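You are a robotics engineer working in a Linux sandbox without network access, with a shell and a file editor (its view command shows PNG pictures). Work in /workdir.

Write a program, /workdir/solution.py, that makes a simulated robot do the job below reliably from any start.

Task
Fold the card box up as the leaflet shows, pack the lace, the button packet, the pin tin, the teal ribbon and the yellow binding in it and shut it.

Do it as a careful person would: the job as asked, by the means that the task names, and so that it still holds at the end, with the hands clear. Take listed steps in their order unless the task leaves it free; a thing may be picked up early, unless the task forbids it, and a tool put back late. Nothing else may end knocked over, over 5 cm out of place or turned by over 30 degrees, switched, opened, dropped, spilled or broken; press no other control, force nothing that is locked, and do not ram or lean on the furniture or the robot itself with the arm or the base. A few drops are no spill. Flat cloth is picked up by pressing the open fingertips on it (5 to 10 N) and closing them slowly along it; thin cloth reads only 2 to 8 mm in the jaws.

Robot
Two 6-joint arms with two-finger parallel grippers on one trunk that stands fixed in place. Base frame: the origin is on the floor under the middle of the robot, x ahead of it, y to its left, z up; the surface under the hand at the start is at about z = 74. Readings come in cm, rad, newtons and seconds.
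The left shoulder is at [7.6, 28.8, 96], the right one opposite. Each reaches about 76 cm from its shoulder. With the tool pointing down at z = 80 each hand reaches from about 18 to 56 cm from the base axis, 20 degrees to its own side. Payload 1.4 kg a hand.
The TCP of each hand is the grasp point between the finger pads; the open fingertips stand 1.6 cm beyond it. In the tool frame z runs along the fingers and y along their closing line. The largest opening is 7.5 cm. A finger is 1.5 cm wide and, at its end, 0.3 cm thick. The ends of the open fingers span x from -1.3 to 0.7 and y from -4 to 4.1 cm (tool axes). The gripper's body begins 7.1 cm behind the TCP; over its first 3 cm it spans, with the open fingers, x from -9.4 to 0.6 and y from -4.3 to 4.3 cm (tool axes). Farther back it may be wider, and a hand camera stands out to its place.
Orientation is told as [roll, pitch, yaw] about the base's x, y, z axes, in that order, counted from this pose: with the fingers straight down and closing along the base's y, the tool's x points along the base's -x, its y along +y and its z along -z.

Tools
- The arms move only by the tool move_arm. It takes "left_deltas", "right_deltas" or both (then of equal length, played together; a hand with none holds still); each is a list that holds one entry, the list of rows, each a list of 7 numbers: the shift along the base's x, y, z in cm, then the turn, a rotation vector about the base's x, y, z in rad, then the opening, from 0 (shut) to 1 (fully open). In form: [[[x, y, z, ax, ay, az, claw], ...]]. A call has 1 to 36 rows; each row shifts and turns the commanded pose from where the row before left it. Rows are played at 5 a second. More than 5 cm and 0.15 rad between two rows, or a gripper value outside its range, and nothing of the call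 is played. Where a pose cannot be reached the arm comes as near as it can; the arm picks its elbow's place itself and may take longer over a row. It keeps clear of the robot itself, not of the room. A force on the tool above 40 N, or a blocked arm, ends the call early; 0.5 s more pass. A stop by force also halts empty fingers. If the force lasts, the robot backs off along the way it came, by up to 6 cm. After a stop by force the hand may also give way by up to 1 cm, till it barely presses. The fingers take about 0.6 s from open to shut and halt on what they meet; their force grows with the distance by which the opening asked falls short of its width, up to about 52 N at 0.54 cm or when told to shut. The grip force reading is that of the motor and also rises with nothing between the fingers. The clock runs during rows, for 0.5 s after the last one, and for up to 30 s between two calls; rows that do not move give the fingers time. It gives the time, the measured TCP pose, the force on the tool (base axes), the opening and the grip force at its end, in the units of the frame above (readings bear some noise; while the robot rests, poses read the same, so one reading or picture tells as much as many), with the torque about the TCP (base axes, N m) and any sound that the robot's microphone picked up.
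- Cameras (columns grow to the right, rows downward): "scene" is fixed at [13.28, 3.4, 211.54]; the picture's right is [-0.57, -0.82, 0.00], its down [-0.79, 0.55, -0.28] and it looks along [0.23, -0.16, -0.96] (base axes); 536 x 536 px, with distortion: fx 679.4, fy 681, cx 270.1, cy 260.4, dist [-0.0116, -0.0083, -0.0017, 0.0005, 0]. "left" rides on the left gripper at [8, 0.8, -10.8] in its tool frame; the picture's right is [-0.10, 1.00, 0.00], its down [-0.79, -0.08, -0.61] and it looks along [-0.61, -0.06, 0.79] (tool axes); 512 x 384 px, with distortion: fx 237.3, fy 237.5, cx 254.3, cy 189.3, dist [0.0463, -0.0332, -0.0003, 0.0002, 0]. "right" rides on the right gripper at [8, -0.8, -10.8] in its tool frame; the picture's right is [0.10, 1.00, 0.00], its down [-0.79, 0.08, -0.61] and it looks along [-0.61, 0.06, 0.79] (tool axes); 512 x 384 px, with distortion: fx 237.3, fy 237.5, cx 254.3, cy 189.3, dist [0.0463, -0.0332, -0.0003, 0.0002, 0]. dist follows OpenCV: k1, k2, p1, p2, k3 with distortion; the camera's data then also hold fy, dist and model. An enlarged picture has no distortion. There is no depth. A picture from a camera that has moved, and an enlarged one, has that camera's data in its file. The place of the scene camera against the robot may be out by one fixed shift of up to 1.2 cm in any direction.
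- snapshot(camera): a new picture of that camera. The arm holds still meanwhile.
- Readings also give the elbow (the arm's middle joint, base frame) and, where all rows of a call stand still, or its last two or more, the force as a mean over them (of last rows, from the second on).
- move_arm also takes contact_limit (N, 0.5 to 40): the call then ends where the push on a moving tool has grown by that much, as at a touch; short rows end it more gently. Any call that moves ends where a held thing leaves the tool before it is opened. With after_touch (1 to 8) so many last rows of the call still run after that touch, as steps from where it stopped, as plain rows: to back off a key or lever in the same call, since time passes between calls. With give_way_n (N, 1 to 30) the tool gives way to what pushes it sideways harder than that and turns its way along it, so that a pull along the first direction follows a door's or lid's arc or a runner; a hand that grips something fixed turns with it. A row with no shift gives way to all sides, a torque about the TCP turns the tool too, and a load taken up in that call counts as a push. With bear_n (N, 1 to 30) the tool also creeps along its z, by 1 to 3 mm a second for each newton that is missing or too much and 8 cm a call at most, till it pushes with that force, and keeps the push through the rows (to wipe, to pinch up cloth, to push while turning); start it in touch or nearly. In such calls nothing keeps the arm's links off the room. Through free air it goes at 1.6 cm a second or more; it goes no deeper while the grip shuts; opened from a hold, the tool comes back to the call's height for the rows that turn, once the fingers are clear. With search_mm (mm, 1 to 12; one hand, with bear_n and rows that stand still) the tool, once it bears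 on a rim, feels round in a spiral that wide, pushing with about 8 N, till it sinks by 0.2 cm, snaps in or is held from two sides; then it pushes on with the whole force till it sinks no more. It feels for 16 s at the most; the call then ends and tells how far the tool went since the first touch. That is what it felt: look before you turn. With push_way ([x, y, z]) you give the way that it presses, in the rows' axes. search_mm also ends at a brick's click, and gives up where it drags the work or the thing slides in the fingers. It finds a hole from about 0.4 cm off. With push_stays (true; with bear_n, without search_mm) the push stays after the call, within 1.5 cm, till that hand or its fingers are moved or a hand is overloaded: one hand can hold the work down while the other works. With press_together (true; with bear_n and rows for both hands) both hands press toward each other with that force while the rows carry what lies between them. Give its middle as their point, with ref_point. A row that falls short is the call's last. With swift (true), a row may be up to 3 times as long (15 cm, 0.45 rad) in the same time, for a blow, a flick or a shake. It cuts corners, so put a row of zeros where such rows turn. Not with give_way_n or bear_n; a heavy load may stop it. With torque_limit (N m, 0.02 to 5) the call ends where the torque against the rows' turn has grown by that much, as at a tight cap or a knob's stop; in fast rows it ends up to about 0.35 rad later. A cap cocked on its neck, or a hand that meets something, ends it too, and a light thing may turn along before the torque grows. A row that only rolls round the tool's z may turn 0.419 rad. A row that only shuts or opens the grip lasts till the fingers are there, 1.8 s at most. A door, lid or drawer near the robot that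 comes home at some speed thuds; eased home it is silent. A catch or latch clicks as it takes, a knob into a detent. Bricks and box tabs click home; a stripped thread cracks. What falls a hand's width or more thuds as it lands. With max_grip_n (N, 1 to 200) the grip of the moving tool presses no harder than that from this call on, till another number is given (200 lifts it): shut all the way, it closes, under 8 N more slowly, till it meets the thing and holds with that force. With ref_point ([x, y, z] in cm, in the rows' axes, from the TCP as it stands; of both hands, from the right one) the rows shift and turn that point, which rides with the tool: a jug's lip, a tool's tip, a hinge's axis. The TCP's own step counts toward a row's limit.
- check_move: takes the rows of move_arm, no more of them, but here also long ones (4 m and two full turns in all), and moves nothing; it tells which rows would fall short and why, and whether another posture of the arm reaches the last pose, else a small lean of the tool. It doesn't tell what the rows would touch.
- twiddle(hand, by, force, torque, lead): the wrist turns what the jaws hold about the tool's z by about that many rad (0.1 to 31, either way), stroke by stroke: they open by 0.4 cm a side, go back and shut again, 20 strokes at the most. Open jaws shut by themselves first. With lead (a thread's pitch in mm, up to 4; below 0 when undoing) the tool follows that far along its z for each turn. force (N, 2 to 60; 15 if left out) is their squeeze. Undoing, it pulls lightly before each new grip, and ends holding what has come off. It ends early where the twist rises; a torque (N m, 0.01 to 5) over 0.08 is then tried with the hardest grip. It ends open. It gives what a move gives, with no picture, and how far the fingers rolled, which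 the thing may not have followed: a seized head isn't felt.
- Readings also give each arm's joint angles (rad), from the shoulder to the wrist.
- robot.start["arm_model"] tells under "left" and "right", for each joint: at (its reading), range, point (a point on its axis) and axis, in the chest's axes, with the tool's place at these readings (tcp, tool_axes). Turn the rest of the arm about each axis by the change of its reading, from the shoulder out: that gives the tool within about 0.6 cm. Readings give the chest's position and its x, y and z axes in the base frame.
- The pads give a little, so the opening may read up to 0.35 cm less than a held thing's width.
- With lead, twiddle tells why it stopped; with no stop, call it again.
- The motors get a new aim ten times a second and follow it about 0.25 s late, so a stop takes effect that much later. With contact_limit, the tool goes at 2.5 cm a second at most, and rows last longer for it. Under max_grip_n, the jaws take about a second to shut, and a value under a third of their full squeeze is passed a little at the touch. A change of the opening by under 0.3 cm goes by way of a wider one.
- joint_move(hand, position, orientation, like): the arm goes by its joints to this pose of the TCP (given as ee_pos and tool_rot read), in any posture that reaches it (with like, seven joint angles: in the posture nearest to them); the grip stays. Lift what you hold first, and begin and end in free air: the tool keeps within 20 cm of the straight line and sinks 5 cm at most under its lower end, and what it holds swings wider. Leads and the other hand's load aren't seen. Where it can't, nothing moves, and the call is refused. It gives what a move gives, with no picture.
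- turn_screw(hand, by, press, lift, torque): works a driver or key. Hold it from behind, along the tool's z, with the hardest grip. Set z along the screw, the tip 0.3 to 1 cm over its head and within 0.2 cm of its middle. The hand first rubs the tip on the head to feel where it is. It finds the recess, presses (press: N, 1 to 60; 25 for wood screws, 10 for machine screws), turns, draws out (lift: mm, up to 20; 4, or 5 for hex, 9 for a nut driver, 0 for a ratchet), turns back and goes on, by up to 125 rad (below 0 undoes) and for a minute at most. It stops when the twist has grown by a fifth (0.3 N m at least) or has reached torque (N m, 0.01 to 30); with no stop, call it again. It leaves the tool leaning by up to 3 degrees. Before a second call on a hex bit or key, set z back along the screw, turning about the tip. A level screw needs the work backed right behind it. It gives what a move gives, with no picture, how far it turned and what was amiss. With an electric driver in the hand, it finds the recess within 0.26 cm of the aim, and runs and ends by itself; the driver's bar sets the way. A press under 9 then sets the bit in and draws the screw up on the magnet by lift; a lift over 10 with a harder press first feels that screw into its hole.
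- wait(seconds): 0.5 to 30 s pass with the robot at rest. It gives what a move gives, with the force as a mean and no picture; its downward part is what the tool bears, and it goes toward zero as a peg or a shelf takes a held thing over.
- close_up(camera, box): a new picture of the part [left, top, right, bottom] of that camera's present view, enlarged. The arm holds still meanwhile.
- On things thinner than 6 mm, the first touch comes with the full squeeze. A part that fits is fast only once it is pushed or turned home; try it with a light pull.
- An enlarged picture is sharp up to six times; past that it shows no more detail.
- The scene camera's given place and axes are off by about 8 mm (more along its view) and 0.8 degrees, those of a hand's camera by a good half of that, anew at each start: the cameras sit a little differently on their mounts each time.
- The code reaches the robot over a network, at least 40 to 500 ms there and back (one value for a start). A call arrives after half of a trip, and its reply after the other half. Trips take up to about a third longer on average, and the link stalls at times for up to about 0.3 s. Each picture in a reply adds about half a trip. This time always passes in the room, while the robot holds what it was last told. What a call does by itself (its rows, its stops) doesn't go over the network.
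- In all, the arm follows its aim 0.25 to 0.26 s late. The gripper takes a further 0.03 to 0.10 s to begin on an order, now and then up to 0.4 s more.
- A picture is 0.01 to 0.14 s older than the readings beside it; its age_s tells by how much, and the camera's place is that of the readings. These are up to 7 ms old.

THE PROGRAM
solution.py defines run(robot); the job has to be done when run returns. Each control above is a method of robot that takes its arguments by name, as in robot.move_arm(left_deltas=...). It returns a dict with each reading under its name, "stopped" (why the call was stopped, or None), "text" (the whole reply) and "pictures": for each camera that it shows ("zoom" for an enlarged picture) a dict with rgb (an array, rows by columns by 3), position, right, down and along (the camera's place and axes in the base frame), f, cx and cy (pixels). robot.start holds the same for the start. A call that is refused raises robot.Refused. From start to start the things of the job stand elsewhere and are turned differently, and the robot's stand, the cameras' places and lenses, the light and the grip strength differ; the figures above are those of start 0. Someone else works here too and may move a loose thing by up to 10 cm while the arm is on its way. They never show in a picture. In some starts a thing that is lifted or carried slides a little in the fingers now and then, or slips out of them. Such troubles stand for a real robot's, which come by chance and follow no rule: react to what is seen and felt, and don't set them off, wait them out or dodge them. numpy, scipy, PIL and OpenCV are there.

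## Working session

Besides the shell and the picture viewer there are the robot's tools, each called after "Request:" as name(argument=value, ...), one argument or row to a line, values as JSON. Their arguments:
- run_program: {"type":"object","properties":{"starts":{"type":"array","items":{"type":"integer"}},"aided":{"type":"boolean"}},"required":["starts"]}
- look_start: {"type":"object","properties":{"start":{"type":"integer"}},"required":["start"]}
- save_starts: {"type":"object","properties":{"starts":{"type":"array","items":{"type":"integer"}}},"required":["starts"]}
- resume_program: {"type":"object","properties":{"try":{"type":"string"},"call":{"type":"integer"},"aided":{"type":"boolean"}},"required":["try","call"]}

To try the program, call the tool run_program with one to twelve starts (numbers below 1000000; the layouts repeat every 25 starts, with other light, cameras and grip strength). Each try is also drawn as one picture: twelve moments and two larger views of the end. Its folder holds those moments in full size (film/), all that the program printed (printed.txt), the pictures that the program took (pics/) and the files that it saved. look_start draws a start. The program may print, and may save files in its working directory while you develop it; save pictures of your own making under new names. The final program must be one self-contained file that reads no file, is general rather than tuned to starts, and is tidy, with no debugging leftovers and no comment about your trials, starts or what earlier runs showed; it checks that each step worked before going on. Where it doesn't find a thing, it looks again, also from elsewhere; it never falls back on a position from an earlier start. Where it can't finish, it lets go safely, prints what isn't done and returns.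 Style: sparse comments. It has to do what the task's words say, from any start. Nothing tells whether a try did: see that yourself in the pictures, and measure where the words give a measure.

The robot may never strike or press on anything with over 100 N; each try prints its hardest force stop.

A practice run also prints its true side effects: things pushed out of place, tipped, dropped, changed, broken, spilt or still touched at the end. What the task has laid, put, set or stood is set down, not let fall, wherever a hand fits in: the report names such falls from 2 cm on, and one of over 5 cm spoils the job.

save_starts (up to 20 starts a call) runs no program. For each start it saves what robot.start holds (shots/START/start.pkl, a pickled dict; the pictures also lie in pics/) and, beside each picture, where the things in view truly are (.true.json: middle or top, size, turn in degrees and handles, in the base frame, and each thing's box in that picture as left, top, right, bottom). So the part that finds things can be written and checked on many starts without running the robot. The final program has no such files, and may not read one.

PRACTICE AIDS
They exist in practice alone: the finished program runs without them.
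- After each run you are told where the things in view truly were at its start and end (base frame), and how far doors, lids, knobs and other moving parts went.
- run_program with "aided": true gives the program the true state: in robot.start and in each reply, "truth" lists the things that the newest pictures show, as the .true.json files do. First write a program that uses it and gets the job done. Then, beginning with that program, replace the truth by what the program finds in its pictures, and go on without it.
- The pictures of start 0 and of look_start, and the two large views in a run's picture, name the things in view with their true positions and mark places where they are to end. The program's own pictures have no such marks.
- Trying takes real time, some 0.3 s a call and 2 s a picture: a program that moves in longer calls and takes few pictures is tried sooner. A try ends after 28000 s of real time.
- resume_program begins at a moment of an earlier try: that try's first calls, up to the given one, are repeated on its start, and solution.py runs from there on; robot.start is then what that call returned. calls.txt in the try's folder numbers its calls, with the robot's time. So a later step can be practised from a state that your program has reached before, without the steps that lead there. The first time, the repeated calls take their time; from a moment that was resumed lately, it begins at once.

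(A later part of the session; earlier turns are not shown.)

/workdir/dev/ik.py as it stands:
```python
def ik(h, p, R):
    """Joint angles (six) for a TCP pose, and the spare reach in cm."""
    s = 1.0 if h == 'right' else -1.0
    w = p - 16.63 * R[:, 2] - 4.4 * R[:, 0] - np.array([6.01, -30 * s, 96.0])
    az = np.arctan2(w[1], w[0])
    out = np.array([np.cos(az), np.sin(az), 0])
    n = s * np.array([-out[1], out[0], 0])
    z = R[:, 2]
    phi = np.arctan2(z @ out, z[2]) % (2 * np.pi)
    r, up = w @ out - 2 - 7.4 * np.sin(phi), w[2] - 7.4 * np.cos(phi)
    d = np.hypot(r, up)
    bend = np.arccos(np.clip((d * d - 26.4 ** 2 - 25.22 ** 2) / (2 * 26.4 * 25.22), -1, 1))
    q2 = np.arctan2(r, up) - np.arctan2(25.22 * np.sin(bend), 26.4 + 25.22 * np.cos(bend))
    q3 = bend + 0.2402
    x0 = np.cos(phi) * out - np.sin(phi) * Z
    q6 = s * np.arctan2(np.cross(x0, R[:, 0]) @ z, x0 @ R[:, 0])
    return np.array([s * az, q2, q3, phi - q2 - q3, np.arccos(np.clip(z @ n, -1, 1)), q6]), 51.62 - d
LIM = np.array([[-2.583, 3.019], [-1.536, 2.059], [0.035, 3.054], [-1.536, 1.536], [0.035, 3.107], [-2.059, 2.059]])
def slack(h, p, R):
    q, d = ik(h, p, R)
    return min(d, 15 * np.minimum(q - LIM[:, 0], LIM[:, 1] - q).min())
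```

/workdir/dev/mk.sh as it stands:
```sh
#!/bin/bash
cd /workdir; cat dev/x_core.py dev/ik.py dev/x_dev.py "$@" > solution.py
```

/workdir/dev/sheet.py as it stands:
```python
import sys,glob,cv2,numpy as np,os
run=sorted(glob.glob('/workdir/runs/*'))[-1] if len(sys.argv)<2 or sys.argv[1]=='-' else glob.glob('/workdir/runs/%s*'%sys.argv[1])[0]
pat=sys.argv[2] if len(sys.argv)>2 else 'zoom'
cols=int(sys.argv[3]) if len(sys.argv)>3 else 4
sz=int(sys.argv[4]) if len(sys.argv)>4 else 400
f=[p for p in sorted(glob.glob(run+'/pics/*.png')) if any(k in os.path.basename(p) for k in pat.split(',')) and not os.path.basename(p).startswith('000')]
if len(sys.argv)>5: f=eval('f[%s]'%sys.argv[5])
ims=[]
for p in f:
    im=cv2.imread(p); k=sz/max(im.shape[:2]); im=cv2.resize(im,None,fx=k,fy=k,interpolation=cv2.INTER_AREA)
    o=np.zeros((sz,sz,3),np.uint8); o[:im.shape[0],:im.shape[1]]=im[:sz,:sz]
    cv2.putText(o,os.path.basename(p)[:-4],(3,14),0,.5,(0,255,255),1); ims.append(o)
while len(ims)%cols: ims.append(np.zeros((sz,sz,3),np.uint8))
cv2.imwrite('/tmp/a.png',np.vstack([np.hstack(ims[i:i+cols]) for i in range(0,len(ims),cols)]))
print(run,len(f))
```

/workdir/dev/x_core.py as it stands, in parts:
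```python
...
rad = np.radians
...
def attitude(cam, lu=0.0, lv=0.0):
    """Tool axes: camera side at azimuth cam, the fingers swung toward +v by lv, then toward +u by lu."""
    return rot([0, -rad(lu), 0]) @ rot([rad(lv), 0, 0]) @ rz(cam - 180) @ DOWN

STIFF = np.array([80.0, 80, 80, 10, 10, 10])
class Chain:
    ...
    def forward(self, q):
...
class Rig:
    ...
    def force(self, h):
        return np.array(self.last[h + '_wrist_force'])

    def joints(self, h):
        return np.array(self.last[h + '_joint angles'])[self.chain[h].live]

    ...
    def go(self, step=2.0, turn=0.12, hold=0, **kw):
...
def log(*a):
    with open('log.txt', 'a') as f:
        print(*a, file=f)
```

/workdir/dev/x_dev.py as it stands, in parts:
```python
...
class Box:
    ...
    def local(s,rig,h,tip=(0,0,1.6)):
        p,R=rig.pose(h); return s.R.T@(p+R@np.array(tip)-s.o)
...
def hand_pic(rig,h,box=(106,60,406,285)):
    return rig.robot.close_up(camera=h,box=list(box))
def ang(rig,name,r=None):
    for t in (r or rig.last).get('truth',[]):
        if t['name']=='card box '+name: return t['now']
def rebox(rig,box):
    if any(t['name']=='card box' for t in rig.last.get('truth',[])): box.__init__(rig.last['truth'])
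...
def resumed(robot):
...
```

```bash
cd /workdir; cat $(ls -d runs/* | tail -1)/log.txt; python3 dev/sheet.py - zoom 5 320
```

```text
press a 3.8 [40.1 -4.8] 10.0 w 7.43 gf 0.1 in [ 2.08 -0.06] out [-5.35 -0.2 ] th-1.0 [ 4.55 -0.7  21.7 ]
squeeze a -0.0 [40.1 -4.7] 10.0 w 5.47 gf 5.1 in [ 0.27 -0.32] out [-5.2  -0.22] th1.1 [ 2.25  1.84 21.7 ]
rolled, plan a=64 a 7.0 [39.9 -4.8] 10.0 w 0.95 gf 0.1 in [ 0.1  -0.03] out [-0.72  0.45] th30.6 [-3.3  -1.45 15.6 ]
REST from 7.0 a 7.0 [41.1 -4.3] 12.0 w 7.47 gf 0.2 in [2.7  5.69] out [-4.66  6.98] th9.9 [ 1.34  0.53 -0.6 ]
press a 2.8 [41.  -4.4] 12.0 w 7.42 gf 0.0 in [ 2.08 -0.07] out [-5.33 -0.21] th-1.1 [ 5.19  0.84 21.  ]
squeeze a -0.1 [41.1 -4.4] 12.0 w 5.55 gf 4.0 in [ 0.37 -0.32] out [-5.18 -0.22] th1.0 [ 2.48  2.03 22.4 ]
rolled, plan a=61 a 6.6 [40.7 -4.4] 12.0 w 0.0 gf 42.8 in [ 0.11 -0.11] out [ 0.11 -0.11] th30.2 [-1.58 -1.2  15.9 ]
REST from 6.6 a 6.7 [41.9 -4. ] 14.0 w 7.46 gf 0.1 in [2.8  5.65] out [-4.55  6.92] th9.8 [ 1.6   0.22 -0.7 ]
press a 2.4 [41.8 -4.1] 14.0 w 7.4 gf 0.1 in [ 2.13 -0.06] out [-5.27 -0.23] th-1.3 [ 4.15  0.51 21.7 ]
squeeze a -0.1 [41.8 -4.1] 14.0 w 5.51 gf 4.6 in [ 0.37 -0.33] out [-5.14 -0.25] th0.9 [ 3.1   1.29 23.1 ]
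rolled, plan a=61 a 6.4 [41.6 -4.2] 13.0 w 1.2 gf 0.0 in [ 0.35 -0.09] out [-0.68  0.52] th30.5 [-2.75 -0.8  16.5 ]
REST from 6.4 a 6.4 [42.4 -3.9] 15.0 w 7.47 gf 0.1 in [2.93 5.65] out [-4.43  6.91] th9.7 [ 1.64  0.7  -0.1 ]
straddle a 6.4 [42.4 -3.9] 15.0 w 5.95 gf 0.1 in [2.05 2.94] out [-3.68  1.35] th-15.5 [1.06 0.86 1.  ]
gripped a 6.4 [42.4 -3.9] 15.0 w 0.0 gf 42.6 in [-0.31  2.03] out [-0.31  2.03] th-15.7 [-0.99  0.16  0.4 ]
90 a 6.4 [42.4 -3.9] 15.0 w 0.0 gf 43.5 in [0.22 2.08] out [0.22 2.08] th-1.0 [-2.49 -1.2   1.5 ]
moved a 6.4 [42.4 -3.9] 15.0 w 0.0 gf 43.7 in [-5.2   1.96] out [-5.2   1.96] th-0.6 [ 2.32  0.93 -0.6 ]
at 90 a 6.4 [42.4 -3.9] 15.0 w 0.0 gf 43.0 in [0.19 1.99] out [0.19 1.99] th-1.0 [ 0.43 -0.32  0.9 ]
   REST a 6.4 [42.4 -3.9] 15.0 w 6.7 gf 0.0 in [3.11 2.41] out [-3.49  1.24] th-10.1 [ 0.55 -0.25  1.6 ]
at 90 a 6.4 [42.4 -3.9] 15.0 w 0.0 gf 43.1 in [0.23 1.99] out [0.23 1.99] th-1.0 [-0.64 -0.45 -0.3 ]
   held a 6.4 [42.4 -3.9] 15.0 w 0.0 gf 42.8 in [0.28 1.99] out [0.28 1.99] th-1.0 [-0.86 -0.49  0.1 ]
   REST a 6.4 [42.4 -3.9] 15.0 w 6.7 gf 0.1 in [3.11 2.53] out [-3.48  1.34] th-10.2 [ 0.32  0.02 -0.3 ]
at 110 a 6.4 [42.4 -3.9] 15.0 w 0.0 gf 39.4 in [0.83 1.78] out [0.83 1.78] th19.0 [-1.37 -0.46  0.5 ]
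   REST a 6.4 [42.4 -3.9] 15.0 w 6.82 gf 0.0 in [3.1  2.46] out [-3.61  1.24] th-10.3 [ 0.32  0.02 -0.7 ]
at 125 a 6.4 [42.4 -3.9] 15.0 w 0.0 gf 43.1 in [1.23 1.63] out [1.23 1.63] th32.1 [-1.17 -0.1   1.9 ]
   REST a 6.4 [42.4 -3.9] 15.0 w 6.72 gf 0.2 in [2.97 2.71] out [-3.59  1.26] th-12.4 [ 0.79  0.62 -0.2 ]
at 125 a 6.4 [42.4 -3.9] 15.0 w 0.01 gf 39.8 in [1.21 1.59] out [1.2 1.6] th32.0 [-1.85 -0.33  0.9 ]
   held a 6.4 [42.4 -3.9] 15.0 w 0.01 gf 39.9 in [1.24 1.58] out [1.23 1.59] th32.0 [-1.96 -1.13 -0.1 ]
   REST a 6.4 [42.4 -3.9] 15.0 w 6.8 gf 0.1 in [2.99 2.63] out [-3.66  1.2 ] th-12.2 [-0.17 -0.26 -1.4 ]
NOTE ['right hand out of reach, approached as far as the arm can: row 15 (row 15: joint 4 at its end (1 is at the shoulder); short by 0.3 cm and 0.052 rad)']
at 140 a 6.4 [42.4 -3.9] 15.0 w 0.0 gf 42.9 in [1.05 1.55] out [1.05 1.55] th32.4 [-1.93 -0.62  0.6 ]
NOTE ['right hand out of reach, approached as far as the arm can: row 1 (row 1: joint 4 at its end (1 is at the shoulder); short by 0.3 cm and 0.07 rad)']
   REST a 6.4 [42.4 -3.9] 15.0 w 6.78 gf 0.1 in [2.98 2.18] out [-3.71  1.08] th-9.4 [ 2.01 -0.23  0.2 ]
NOTE ['right hand out of reach, approached as far as the arm can: row 12 (row 12: joint 4 at its end (1 is at the shoulder); short by 0.3 cm and 0.052 rad)']
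at 150 a 6.4 [42.4 -3.9] 15.0 w 0.0 gf 39.7 in [0.98 1.38] out [0.98 1.38] th32.5 [-5.46 -1.44  0.6 ]
NOTE ['right hand out of reach, approached as far as the arm can: row 1 (row 1: joint 4 at its end (1 is at the shoulder); short by 0.3 cm and 0.07 rad)']
   REST a 6.4 [42.4 -3.9] 15.0 w 6.72 gf 0.2 in [2.87 2.11] out [-3.76  1.01] th-9.4 [ 0.61  0.35 -0.6 ]
NOTE ['right hand out of reach, approached as far as the arm can: row 12 (row 12: joint 4 at its end (1 is at the shoulder); short by 0.2 cm and 0.052 rad)']
at 150 a 6.4 [42.4 -3.9] 15.0 w 0.01 gf 42.7 in [1.01 1.27] out [1.   1.28] th32.7 [-4.99 -2.39  1.  ]
   held a 6.4 [42.4 -3.9] 15.0 w 0.01 gf 43.4 in [1.05 1.28] out [1.04 1.28] th32.6 [-0.35  0.61  0.6 ]
NOTE ['right hand out of reach, approached as far as the arm can: row 1 (row 1: joint 4 at its end (1 is at the shoulder); short by 0.3 cm and 0.07 rad)']
   REST a 6.4 [42.4 -3.9] 15.0 w 6.75 gf 0.0 in [2.93 2.15] out [-3.73  1.05] th-9.3 [ 0.72 -0.4  -0.9 ]
/workdir/runs/017_start14 15
```

```bash
cd /workdir; cat > dev/servo.py <<'EOF'
def lag(rig,h):
    c=rig.cmd[h]
    return ik(h,c[0],c[1])[0]-ik(h,*rig.pose(h))[0]
def give(rig,h,pose,force,tip):
    q=ik(h,pose[0],pose[1])[0]
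    p,R,pts,axs=rig.chain[h].forward(q)
    return np.cross(axs,p+R@np.array(tip,float)-pts)@np.asarray(force,float)/100/STIFF
def bent(rig,h,pose,dq):
    q=ik(h,pose[0],pose[1])[0]; c=rig.chain[h]
    p0,R0=c.forward(q)[:2]; p1,R1=c.forward(q+dq)[:2]
    return (pose[0]+p1-p0,R1@R0.T@pose[1],pose[2])
def felt(rig,h,tip):
    p,R,pts,axs=rig.chain[h].forward(rig.joints(h))
    J=np.cross(axs,p+R@np.array(tip,float)-pts)/100
    return np.linalg.lstsq(J/np.sqrt(STIFF)[:,None],lag(rig,h)*np.sqrt(STIFF),rcond=None)[0]
def press(rig,h,pose,tip,P,up=2.0):
    rig.go(**{h:(pose[0]+Z*up,pose[1],pose[2])},step=2.5)
    rig.go(**{h:(pose[0]+Z*.3,pose[1],pose[2])},step=1)
    for k in range(4):
        rig.go(**{h:(pose[0]-Z*(.5+.4*k),pose[1],pose[2])},step=.4)
        if felt(rig,h,tip)[2]<-1.5: break
    at=(*rig.pose(h),pose[2]); at=(at[0]-Z*.015*P,at[1],at[2])
    rig.go(**{h:bent(rig,h,at,give(rig,h,at,-P*Z,tip))},step=.8,turn=.05)
    return at
def unpress(rig,h,up=6):
    p,R=rig.pose(h); g=rig.cmd[h][2]
    rig.go(**{h:[(p+Z*.5,R,g),(p+Z*up,R,g)]},step=1.5,turn=.06)
def follow(rig,h,steps,tip,cb=None,gain=.7,**kw):
    """steps: (pose, expected force)"""
    extra=np.zeros(6)
    for i,(pose,F) in enumerate(steps):
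        ff=give(rig,h,pose,F,tip)
        if not rig.go(**{h:bent(rig,h,pose,ff+extra)},step=1,turn=.06,**kw): return False
        extra=extra+gain*(lag(rig,h)-ff-extra)
        if cb: cb(i)
    return True
EOF
cat > dev/e9.py <<'EOF'
def run(robot):
    rig,truth=resumed(robot); box=Box(truth); h='right'; v0=-4
    hinge=box.o+box.R@[-9.15,v0,0.15]; out=box.R@[-1.,0,0]
    W=4.5
    R=box.R@attitude(270,8,15); tip=np.array([.5,W/2,1.6])
    def at(x,z): return (hinge-out*x+Z*z-R@tip,R,W/7.5)
    def st(tag,pic=False):
        r=hand_pic(rig,h,(106,60,406,285)) if pic else None
        rebox(rig,box); p,Rm=rig.pose(h); t=p+Rm@tip-hinge
        log(tag,'a',ang(rig,'left side'),box.o[:2],box.yaw,'tip',np.array([-t@out,t[2]]),'rho%.1f a%.0f'%(np.hypot(t@out,t[2]),np.degrees(np.arctan2(t[2],t@out))),'felt',box.R.T@felt(rig,h,tip),box.R.T@rig.force(h),'L',box.local(rig,'left'),rig.force('left'))
    rig.go(right=at(-6,5),max_grip_n=200)
    press(rig,'left',box.pose((5,2,0.3),attitude(100,5,-28),0,tip=(.5,0,1.6)),(.5,0,1.6),22,up=6); st('hold',1)
    def arc(a,top=0,k=1):
        A=rad(a); M=np.interp(a,[10,25,60,150],[5,15,20,28])*k
        rho=np.interp(a,[10,45,75],[4.8,4.3,3.8]); dz=np.interp(a,[10,45,75],[.6,.6,0])
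        F=M/4.3*(np.sin(A)*-out+np.cos(A)*Z)
        if a<60: F=F+np.interp(a,[10,25,60],[5,5,0])*(-out*np.cos(A)-Z*np.sin(A))*k
        return at(-rho*np.cos(A)-.15*np.sin(A),rho*np.sin(A)-dz),F
    rig.go(right=at(-5.8,0.2),step=1); st('low')
    A=[10,10,18,26,35,45,55,65,75,90]
    follow(rig,h,[arc(a) for a in A],tip,lambda i:st(' %d'%A[i],A[i] in(45,90)))
    if ang(rig,'left side')<60: return
    last=90
    for top,T in ((90,0),(90,30),(110,0),(130,0),(130,30),(150,0),(165,0)):
        r0=ang(rig,'left side'); A=list(np.linspace(min(r0+10,top),top,4))+[top]
        follow(rig,h,[arc(a,k=min(1,.3+(a-r0)/40) if r0<top-5 else 1) for a in A],tip); st('top %d'%top,top>100)
        if T: rig.last=robot.wait(seconds=T); st('   held')
        rig.go(right=[arc(a,k=0)[0] for a in np.linspace(top-20,top*.6-25,4)],step=1.5,hold=2); st('   REST')
EOF
dev/mk.sh dev/servo.py dev/e9.py
```

```text
(no output)
```

Request:
resume_program(
  try="015_start14",
  call=29,
  aided=true,
)

```text
start 14: the program ran to its end; ended at 185 s after 69 calls; force stops 0; side effects: trim box is still touched; picture: runs/018_start14/film.png
truly, at the start (base frame, cm): card box middle [40.1, -4.6, 74.1], turned 10.0 degrees; lace middle [35.9, 34.5, 74.9], turned 166.0 degrees; card box inside top [40.1, -4.4, 74.3], turned 10.0 degrees; button packet middle [62.3, 33.9, 74.9], turned -16.0 degrees; pin tin middle [60.5, -25.9, 74.9], turned -12.0 degrees; teal ribbon middle [42.0, -30.7, 74.9], turned 151.0 degrees; yellow binding middle [49.5, -43.3, 74.9], turned 73.0 degrees; card box left back ear middle [26.9, 3.7, 74.1], turned to 0.0 degrees (shut 90.0, open 0.0); card box left lid wing middle [26.0, 14.1, 74.1], turned to 0.0 degrees (shut 90.0, open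 0.0); card box back wall middle [38.2, 5.8, 74.1], turned to -0.0 degrees (shut 90.0, open 0.0); card box left side middle [28.7, -6.6, 74.1], turned to 0.0 degrees (shut 90.0, open 0.0); card box lid middle [36.4, 15.7, 74.1], turned to 0.0 degrees (shut 90.0, open 0.0); card box left front ear middle [30.6, -17.2, 74.1], turned to -0.0 degrees (shut 90.0, open 0.0); card box front wall middle [42.0, -15.0, 74.1], turned to -0.0 degrees (shut 90.0, open 0.0); card box wall top middle [42.5, -17.7, 74.1], turned to -0.0 degrees (shut 90.0, open 0.0); card box lid flap middle [34.7, 25.2, 74.1], turned to 0.0 degrees (shut 90.0, open 0.0)
truly, at the end (base frame, cm): card box middle [40.7, -4.8, 74.1], turned 13.0 degrees; lace middle [35.9, 34.5, 74.9], turned 166.0 degrees; card box inside top [40.6, -4.6, 74.3], turned 13.0 degrees; button packet middle [62.3, 33.9, 74.9], turned -16.0 degrees; pin tin middle [60.5, -25.9, 74.9], turned -12.0 degrees; teal ribbon middle [42.0, -30.7, 74.9], turned 151.0 degrees; yellow binding middle [49.5, -43.3, 74.9], turned 73.0 degrees; card box left side middle [31.6, -6.8, 76.6], turned to 85.9 degrees (shut 90.0, open 0.0); card box left front ear middle [32.4, -17.3, 76.4], turned to -29.7 degrees (shut 90.0, open 0.0); card box right side middle [51.9, -2.3, 74.2], turned to 0.1 degrees (shut 90.0, open 0.0); card box back wall middle [38.4, 5.5, 74.1], turned to 0.1 degrees (shut 90.0, open 0.0); card box right back ear middle [49.6, 8.0, 74.2], turned to 0.3 degrees (shut 90.0, open 0.0); card box front wall middle [43.0, -15.1, 74.2], turned to 0.1 degrees (shut 90.0, open 0.0); card box wall top middle [43.6, -17.8, 74.2], turned to 0.0 degrees (shut 90.0, open 0.0); card box left back ear middle [28.0, 2.8, 76.4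], turned to -29.7 degrees (shut 90.0, open 0.0); card box right front ear middle [54.3, -12.8, 74.2], turned to 0.1 degrees (shut 90.0, open 0.0)
truly, parts that move: card box left back ear turns from 90 (shut) to 0 (open) degrees: 0 at the start, -42.7 to 0 on the way, -29.7 at the end; card box left lid wing turns from 90 (shut) to 0 (open) degrees: 0 at the start, 0 to 0 on the way, 0 at the end; card box back wall turns from 90 (shut) to 0 (open) degrees: -0 at the start, -0 to 0.1 on the way, 0.1 at the end; card box left side turns from 90 (shut) to 0 (open) degrees: 0 at the start, 0 to 151.3 on the way, 85.9 at the end; card box lid turns from 90 (shut) to 0 (open) degrees: 0 at the start, -0.1 to 0 on the way, -0.1 at the end; card box left front ear turns from 90 (shut) to 0 (open) degrees: -0 at the start, -42.7 to -0 on the way, -29.7 at the end; card box front wall turns from 90 (shut) to 0 (open) degrees: -0 at the start, -0 to 0.2 on the way, 0.1 at the end; card box wall top turns from 90 (shut) to 0 (open) degrees: -0 at the start, -0 to -0 on the way, 0 at the end
```

```bash
cd /workdir; cat $(ls -d runs/* | tail -1)/log.txt; python3 dev/sheet.py - zoom 4 400
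```

```text
hold a 10.2 [40.2 -4.6] 11.0 tip [-5.85  5.14] rho7.8 a41 felt [ 0.06  0.28 -1.32] [ 0.39  0.94 -0.2 ] L [4.79 2.19 0.09] [ 0.9 -0.5 21.5]
low a 10.2 [40.2 -4.6] 11.0 tip [-5.6  0.4] rho5.6 a4 felt [ 0.21  0.09 -2.01] [-0.31 -0.04  1.2 ] L [4.71 2.14 0.05] [-0.6  0.  21.7]
 10 a 9.1 [40.2 -4.6] 11.0 tip [-4.57  0.53] rho4.6 a7 felt [ 5.61  0.12 -2.78] [-6.76 -1.23  1.2 ] L [4.71 2.14 0.04] [-0.3  0.6 22.6]
 10 a 9.1 [40.3 -4.6] 11.0 tip [-4.57  0.52] rho4.6 a6 felt [ 5.88  0.18 -4.69] [-5.88  0.13  2.1 ] L [4.61 2.15 0.04] [-0.1 -0.1 22.2]
 18 a 12.1 [40.3 -4.6] 11.0 tip [-4.48  0.79] rho4.6 a10 felt [ 5.93 -0.28 -2.26] [-3.92  2.9  -0.3 ] L [4.62 2.15 0.04] [-0.5  0.6 21.8]
 26 a 15.6 [40.3 -4.6] 11.0 tip [-4.4   1.07] rho4.5 a14 felt [ 6.05 -0.94  1.35] [-5.28  0.11  0.2 ] L [4.62 2.14 0.04] [-0.5  0.3 21. ]
 35 a 25.8 [40.3 -4.7] 11.0 tip [-4.05  1.87] rho4.5 a25 felt [ 5.72 -0.87  0.55] [-6.2   0.08 -1.3 ] L [4.68 2.21 0.05] [ 0.1 -0.7 20.4]
 45 a 29.6 [40.5 -4.7] 12.0 tip [-3.74  2.16] rho4.3 a30 felt [ 5.25 -0.77  2.22] [-6.85 -0.49 -2.1 ] L [4.6  2.11 0.07] [ 0.6  0.9 20.5]
 55 a 41.5 [40.6 -4.8] 12.0 tip [-3.07  2.98] rho4.3 a44 felt [ 5.62 -0.14  0.89] [-4.63 -0.14 -3.1 ] L [4.57 2.2  0.07] [ 0.  -0.4 20.2]
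 65 a 50.1 [40.6 -4.8] 12.0 tip [-2.5   3.52] rho4.3 a55 felt [ 6.83  0.42 -1.47] [-7.52 -0.75 -1.9 ] L [4.58 2.21 0.08] [-0.3  0.9 21.7]
 75 a 79.8 [40.6 -4.8] 12.0 tip [-0.35  4.16] rho4.2 a85 felt [ 6.7   1.1  -4.07] [-6.58 -1.16  0.7 ] L [4.58 2.21 0.08] [-1.7  0.3 22.6]
 90 a 110.3 [40.6 -4.8] 12.0 tip [1.89 4.03] rho4.5 a115 felt [ 4.34  1.44 -2.07] [-3.15 -0.86  0.6 ] L [4.59 2.22 0.08] [-1.  -0.3 21.5]
top 90 a 88.6 [40.6 -4.8] 12.0 tip [0.13 4.01] rho4.0 a92 felt [ 1.79  0.96 -2.97] [-1.56 -0.59  0.7 ] L [4.56 2.19 0.08] [-1.5  0.4 22. ]
   REST a 57.4 [40.6 -4.8] 12.0 tip [-3.83  1.94] rho4.3 a27 felt [ 0.5   0.3  -3.35] [ 0.34  0.13 -0.3 ] L [4.56 2.19 0.08] [-0.6  0.6 22.2]
top 90 a 92.6 [40.6 -4.8] 12.0 tip [0.49 3.98] rho4.0 a97 felt [ 2.39  0.06 -3.28] [-0.73  0.87  1.1 ] L [4.56 2.19 0.08] [-0.3 -0.1 21.5]
   held a 92.5 [40.6 -4.8] 12.0 tip [0.51 3.96] rho4.0 a97 felt [ 2.31  0.07 -3.08] [-1.73  0.06  2.1 ] L [4.57 2.18 0.08] [-0.5  0.  21.6]
   REST a 57.4 [40.6 -4.8] 12.0 tip [-3.78  1.88] rho4.2 a26 felt [ 0.26  0.33 -2.61] [-0.32  0.89  0.2 ] L [4.57 2.17 0.08] [-0.3  1.6 21.1]
top 110 a 108.9 [40.6 -4.8] 12.0 tip [1.65 3.85] rho4.2 a113 felt [ 3.11  0.34 -6.03] [-4.68 -1.36  3.4 ] L [4.57 2.17 0.08] [-0.8  1.  20.9]
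   REST a 59.1 [40.6 -4.8] 12.0 tip [-3.14  2.43] rho4.0 a38 felt [-0.02  0.08 -1.18] [ 0.36 -0.69 -0.1 ] L [4.57 2.17 0.08] [-0.2  0.8 22. ]
top 130 a 123.7 [40.6 -4.8] 12.0 tip [2.19 2.78] rho3.5 a128 felt [ 2.54 -0.23 -4.34] [-5.92 -1.4   3.3 ] L [4.57 2.16 0.08] [-0.6  1.1 21.1]
   REST a 67.0 [40.6 -4.8] 12.0 tip [-2.54  2.98] rho3.9 a50 felt [ 0.02  0.37 -0.85] [ 1.08 -0.23 -0.9 ] L [4.57 2.16 0.08] [-0.8  0.4 21.5]
top 130 a 121.0 [40.6 -4.8] 12.0 tip [2.05 2.84] rho3.5 a126 felt [ 2.6  -0.01 -3.97] [-3.88  0.52  2.8 ] L [4.57 2.16 0.08] [ 0.7  0.4 21.5]
   held a 121.0 [40.6 -4.8] 13.0 tip [2.09 2.84] rho3.5 a126 felt [ 2.54 -0.02 -3.91] [-3.51  0.81  2.5 ] L [4.62 2.04 0.07] [ 0.5  0.2 21.5]
   REST a 70.0 [40.6 -4.8] 13.0 tip [-2.56  3.02] rho4.0 a50 felt [ 0.16  0.21 -1.19] [ 1.46 -0.34 -0.9 ] L [4.61 2.05 0.07] [-0.1  0.7 22.1]
top 150 a 142.3 [40.7 -4.8] 13.0 tip [3.59 2.47] rho4.4 a145 felt [  2.49   0.13 -13.29] [-4.33  0.79 13.4 ] L [4.53 2.06 0.06] [ 0.2  0.2 20.4]
   REST a 78.6 [40.7 -4.8] 13.0 tip [-1.68  3.48] rho3.9 a64 felt [-0.04 -0.01 -0.44] [1.66 0.54 0.4 ] L [4.51 2.06 0.07] [-0.7  0.8 22.9]
top 165 a 150.3 [40.7 -4.8] 13.0 tip [4.07 2.03] rho4.5 a154 felt [  2.39   0.98 -21.28] [-2.37 -0.48 18.4 ] L [4.53 2.05 0.06] [-0.6  0.3 21.6]
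   REST a 85.9 [40.7 -4.8] 13.0 tip [-1.16  3.61] rho3.8 a72 felt [-0.14  0.12  0.31] [ 0.97  0.19 -0.5 ] L [4.52 2.06 0.07] [ 0.2  1.3 22.7]
/workdir/runs/018_start14 9
```

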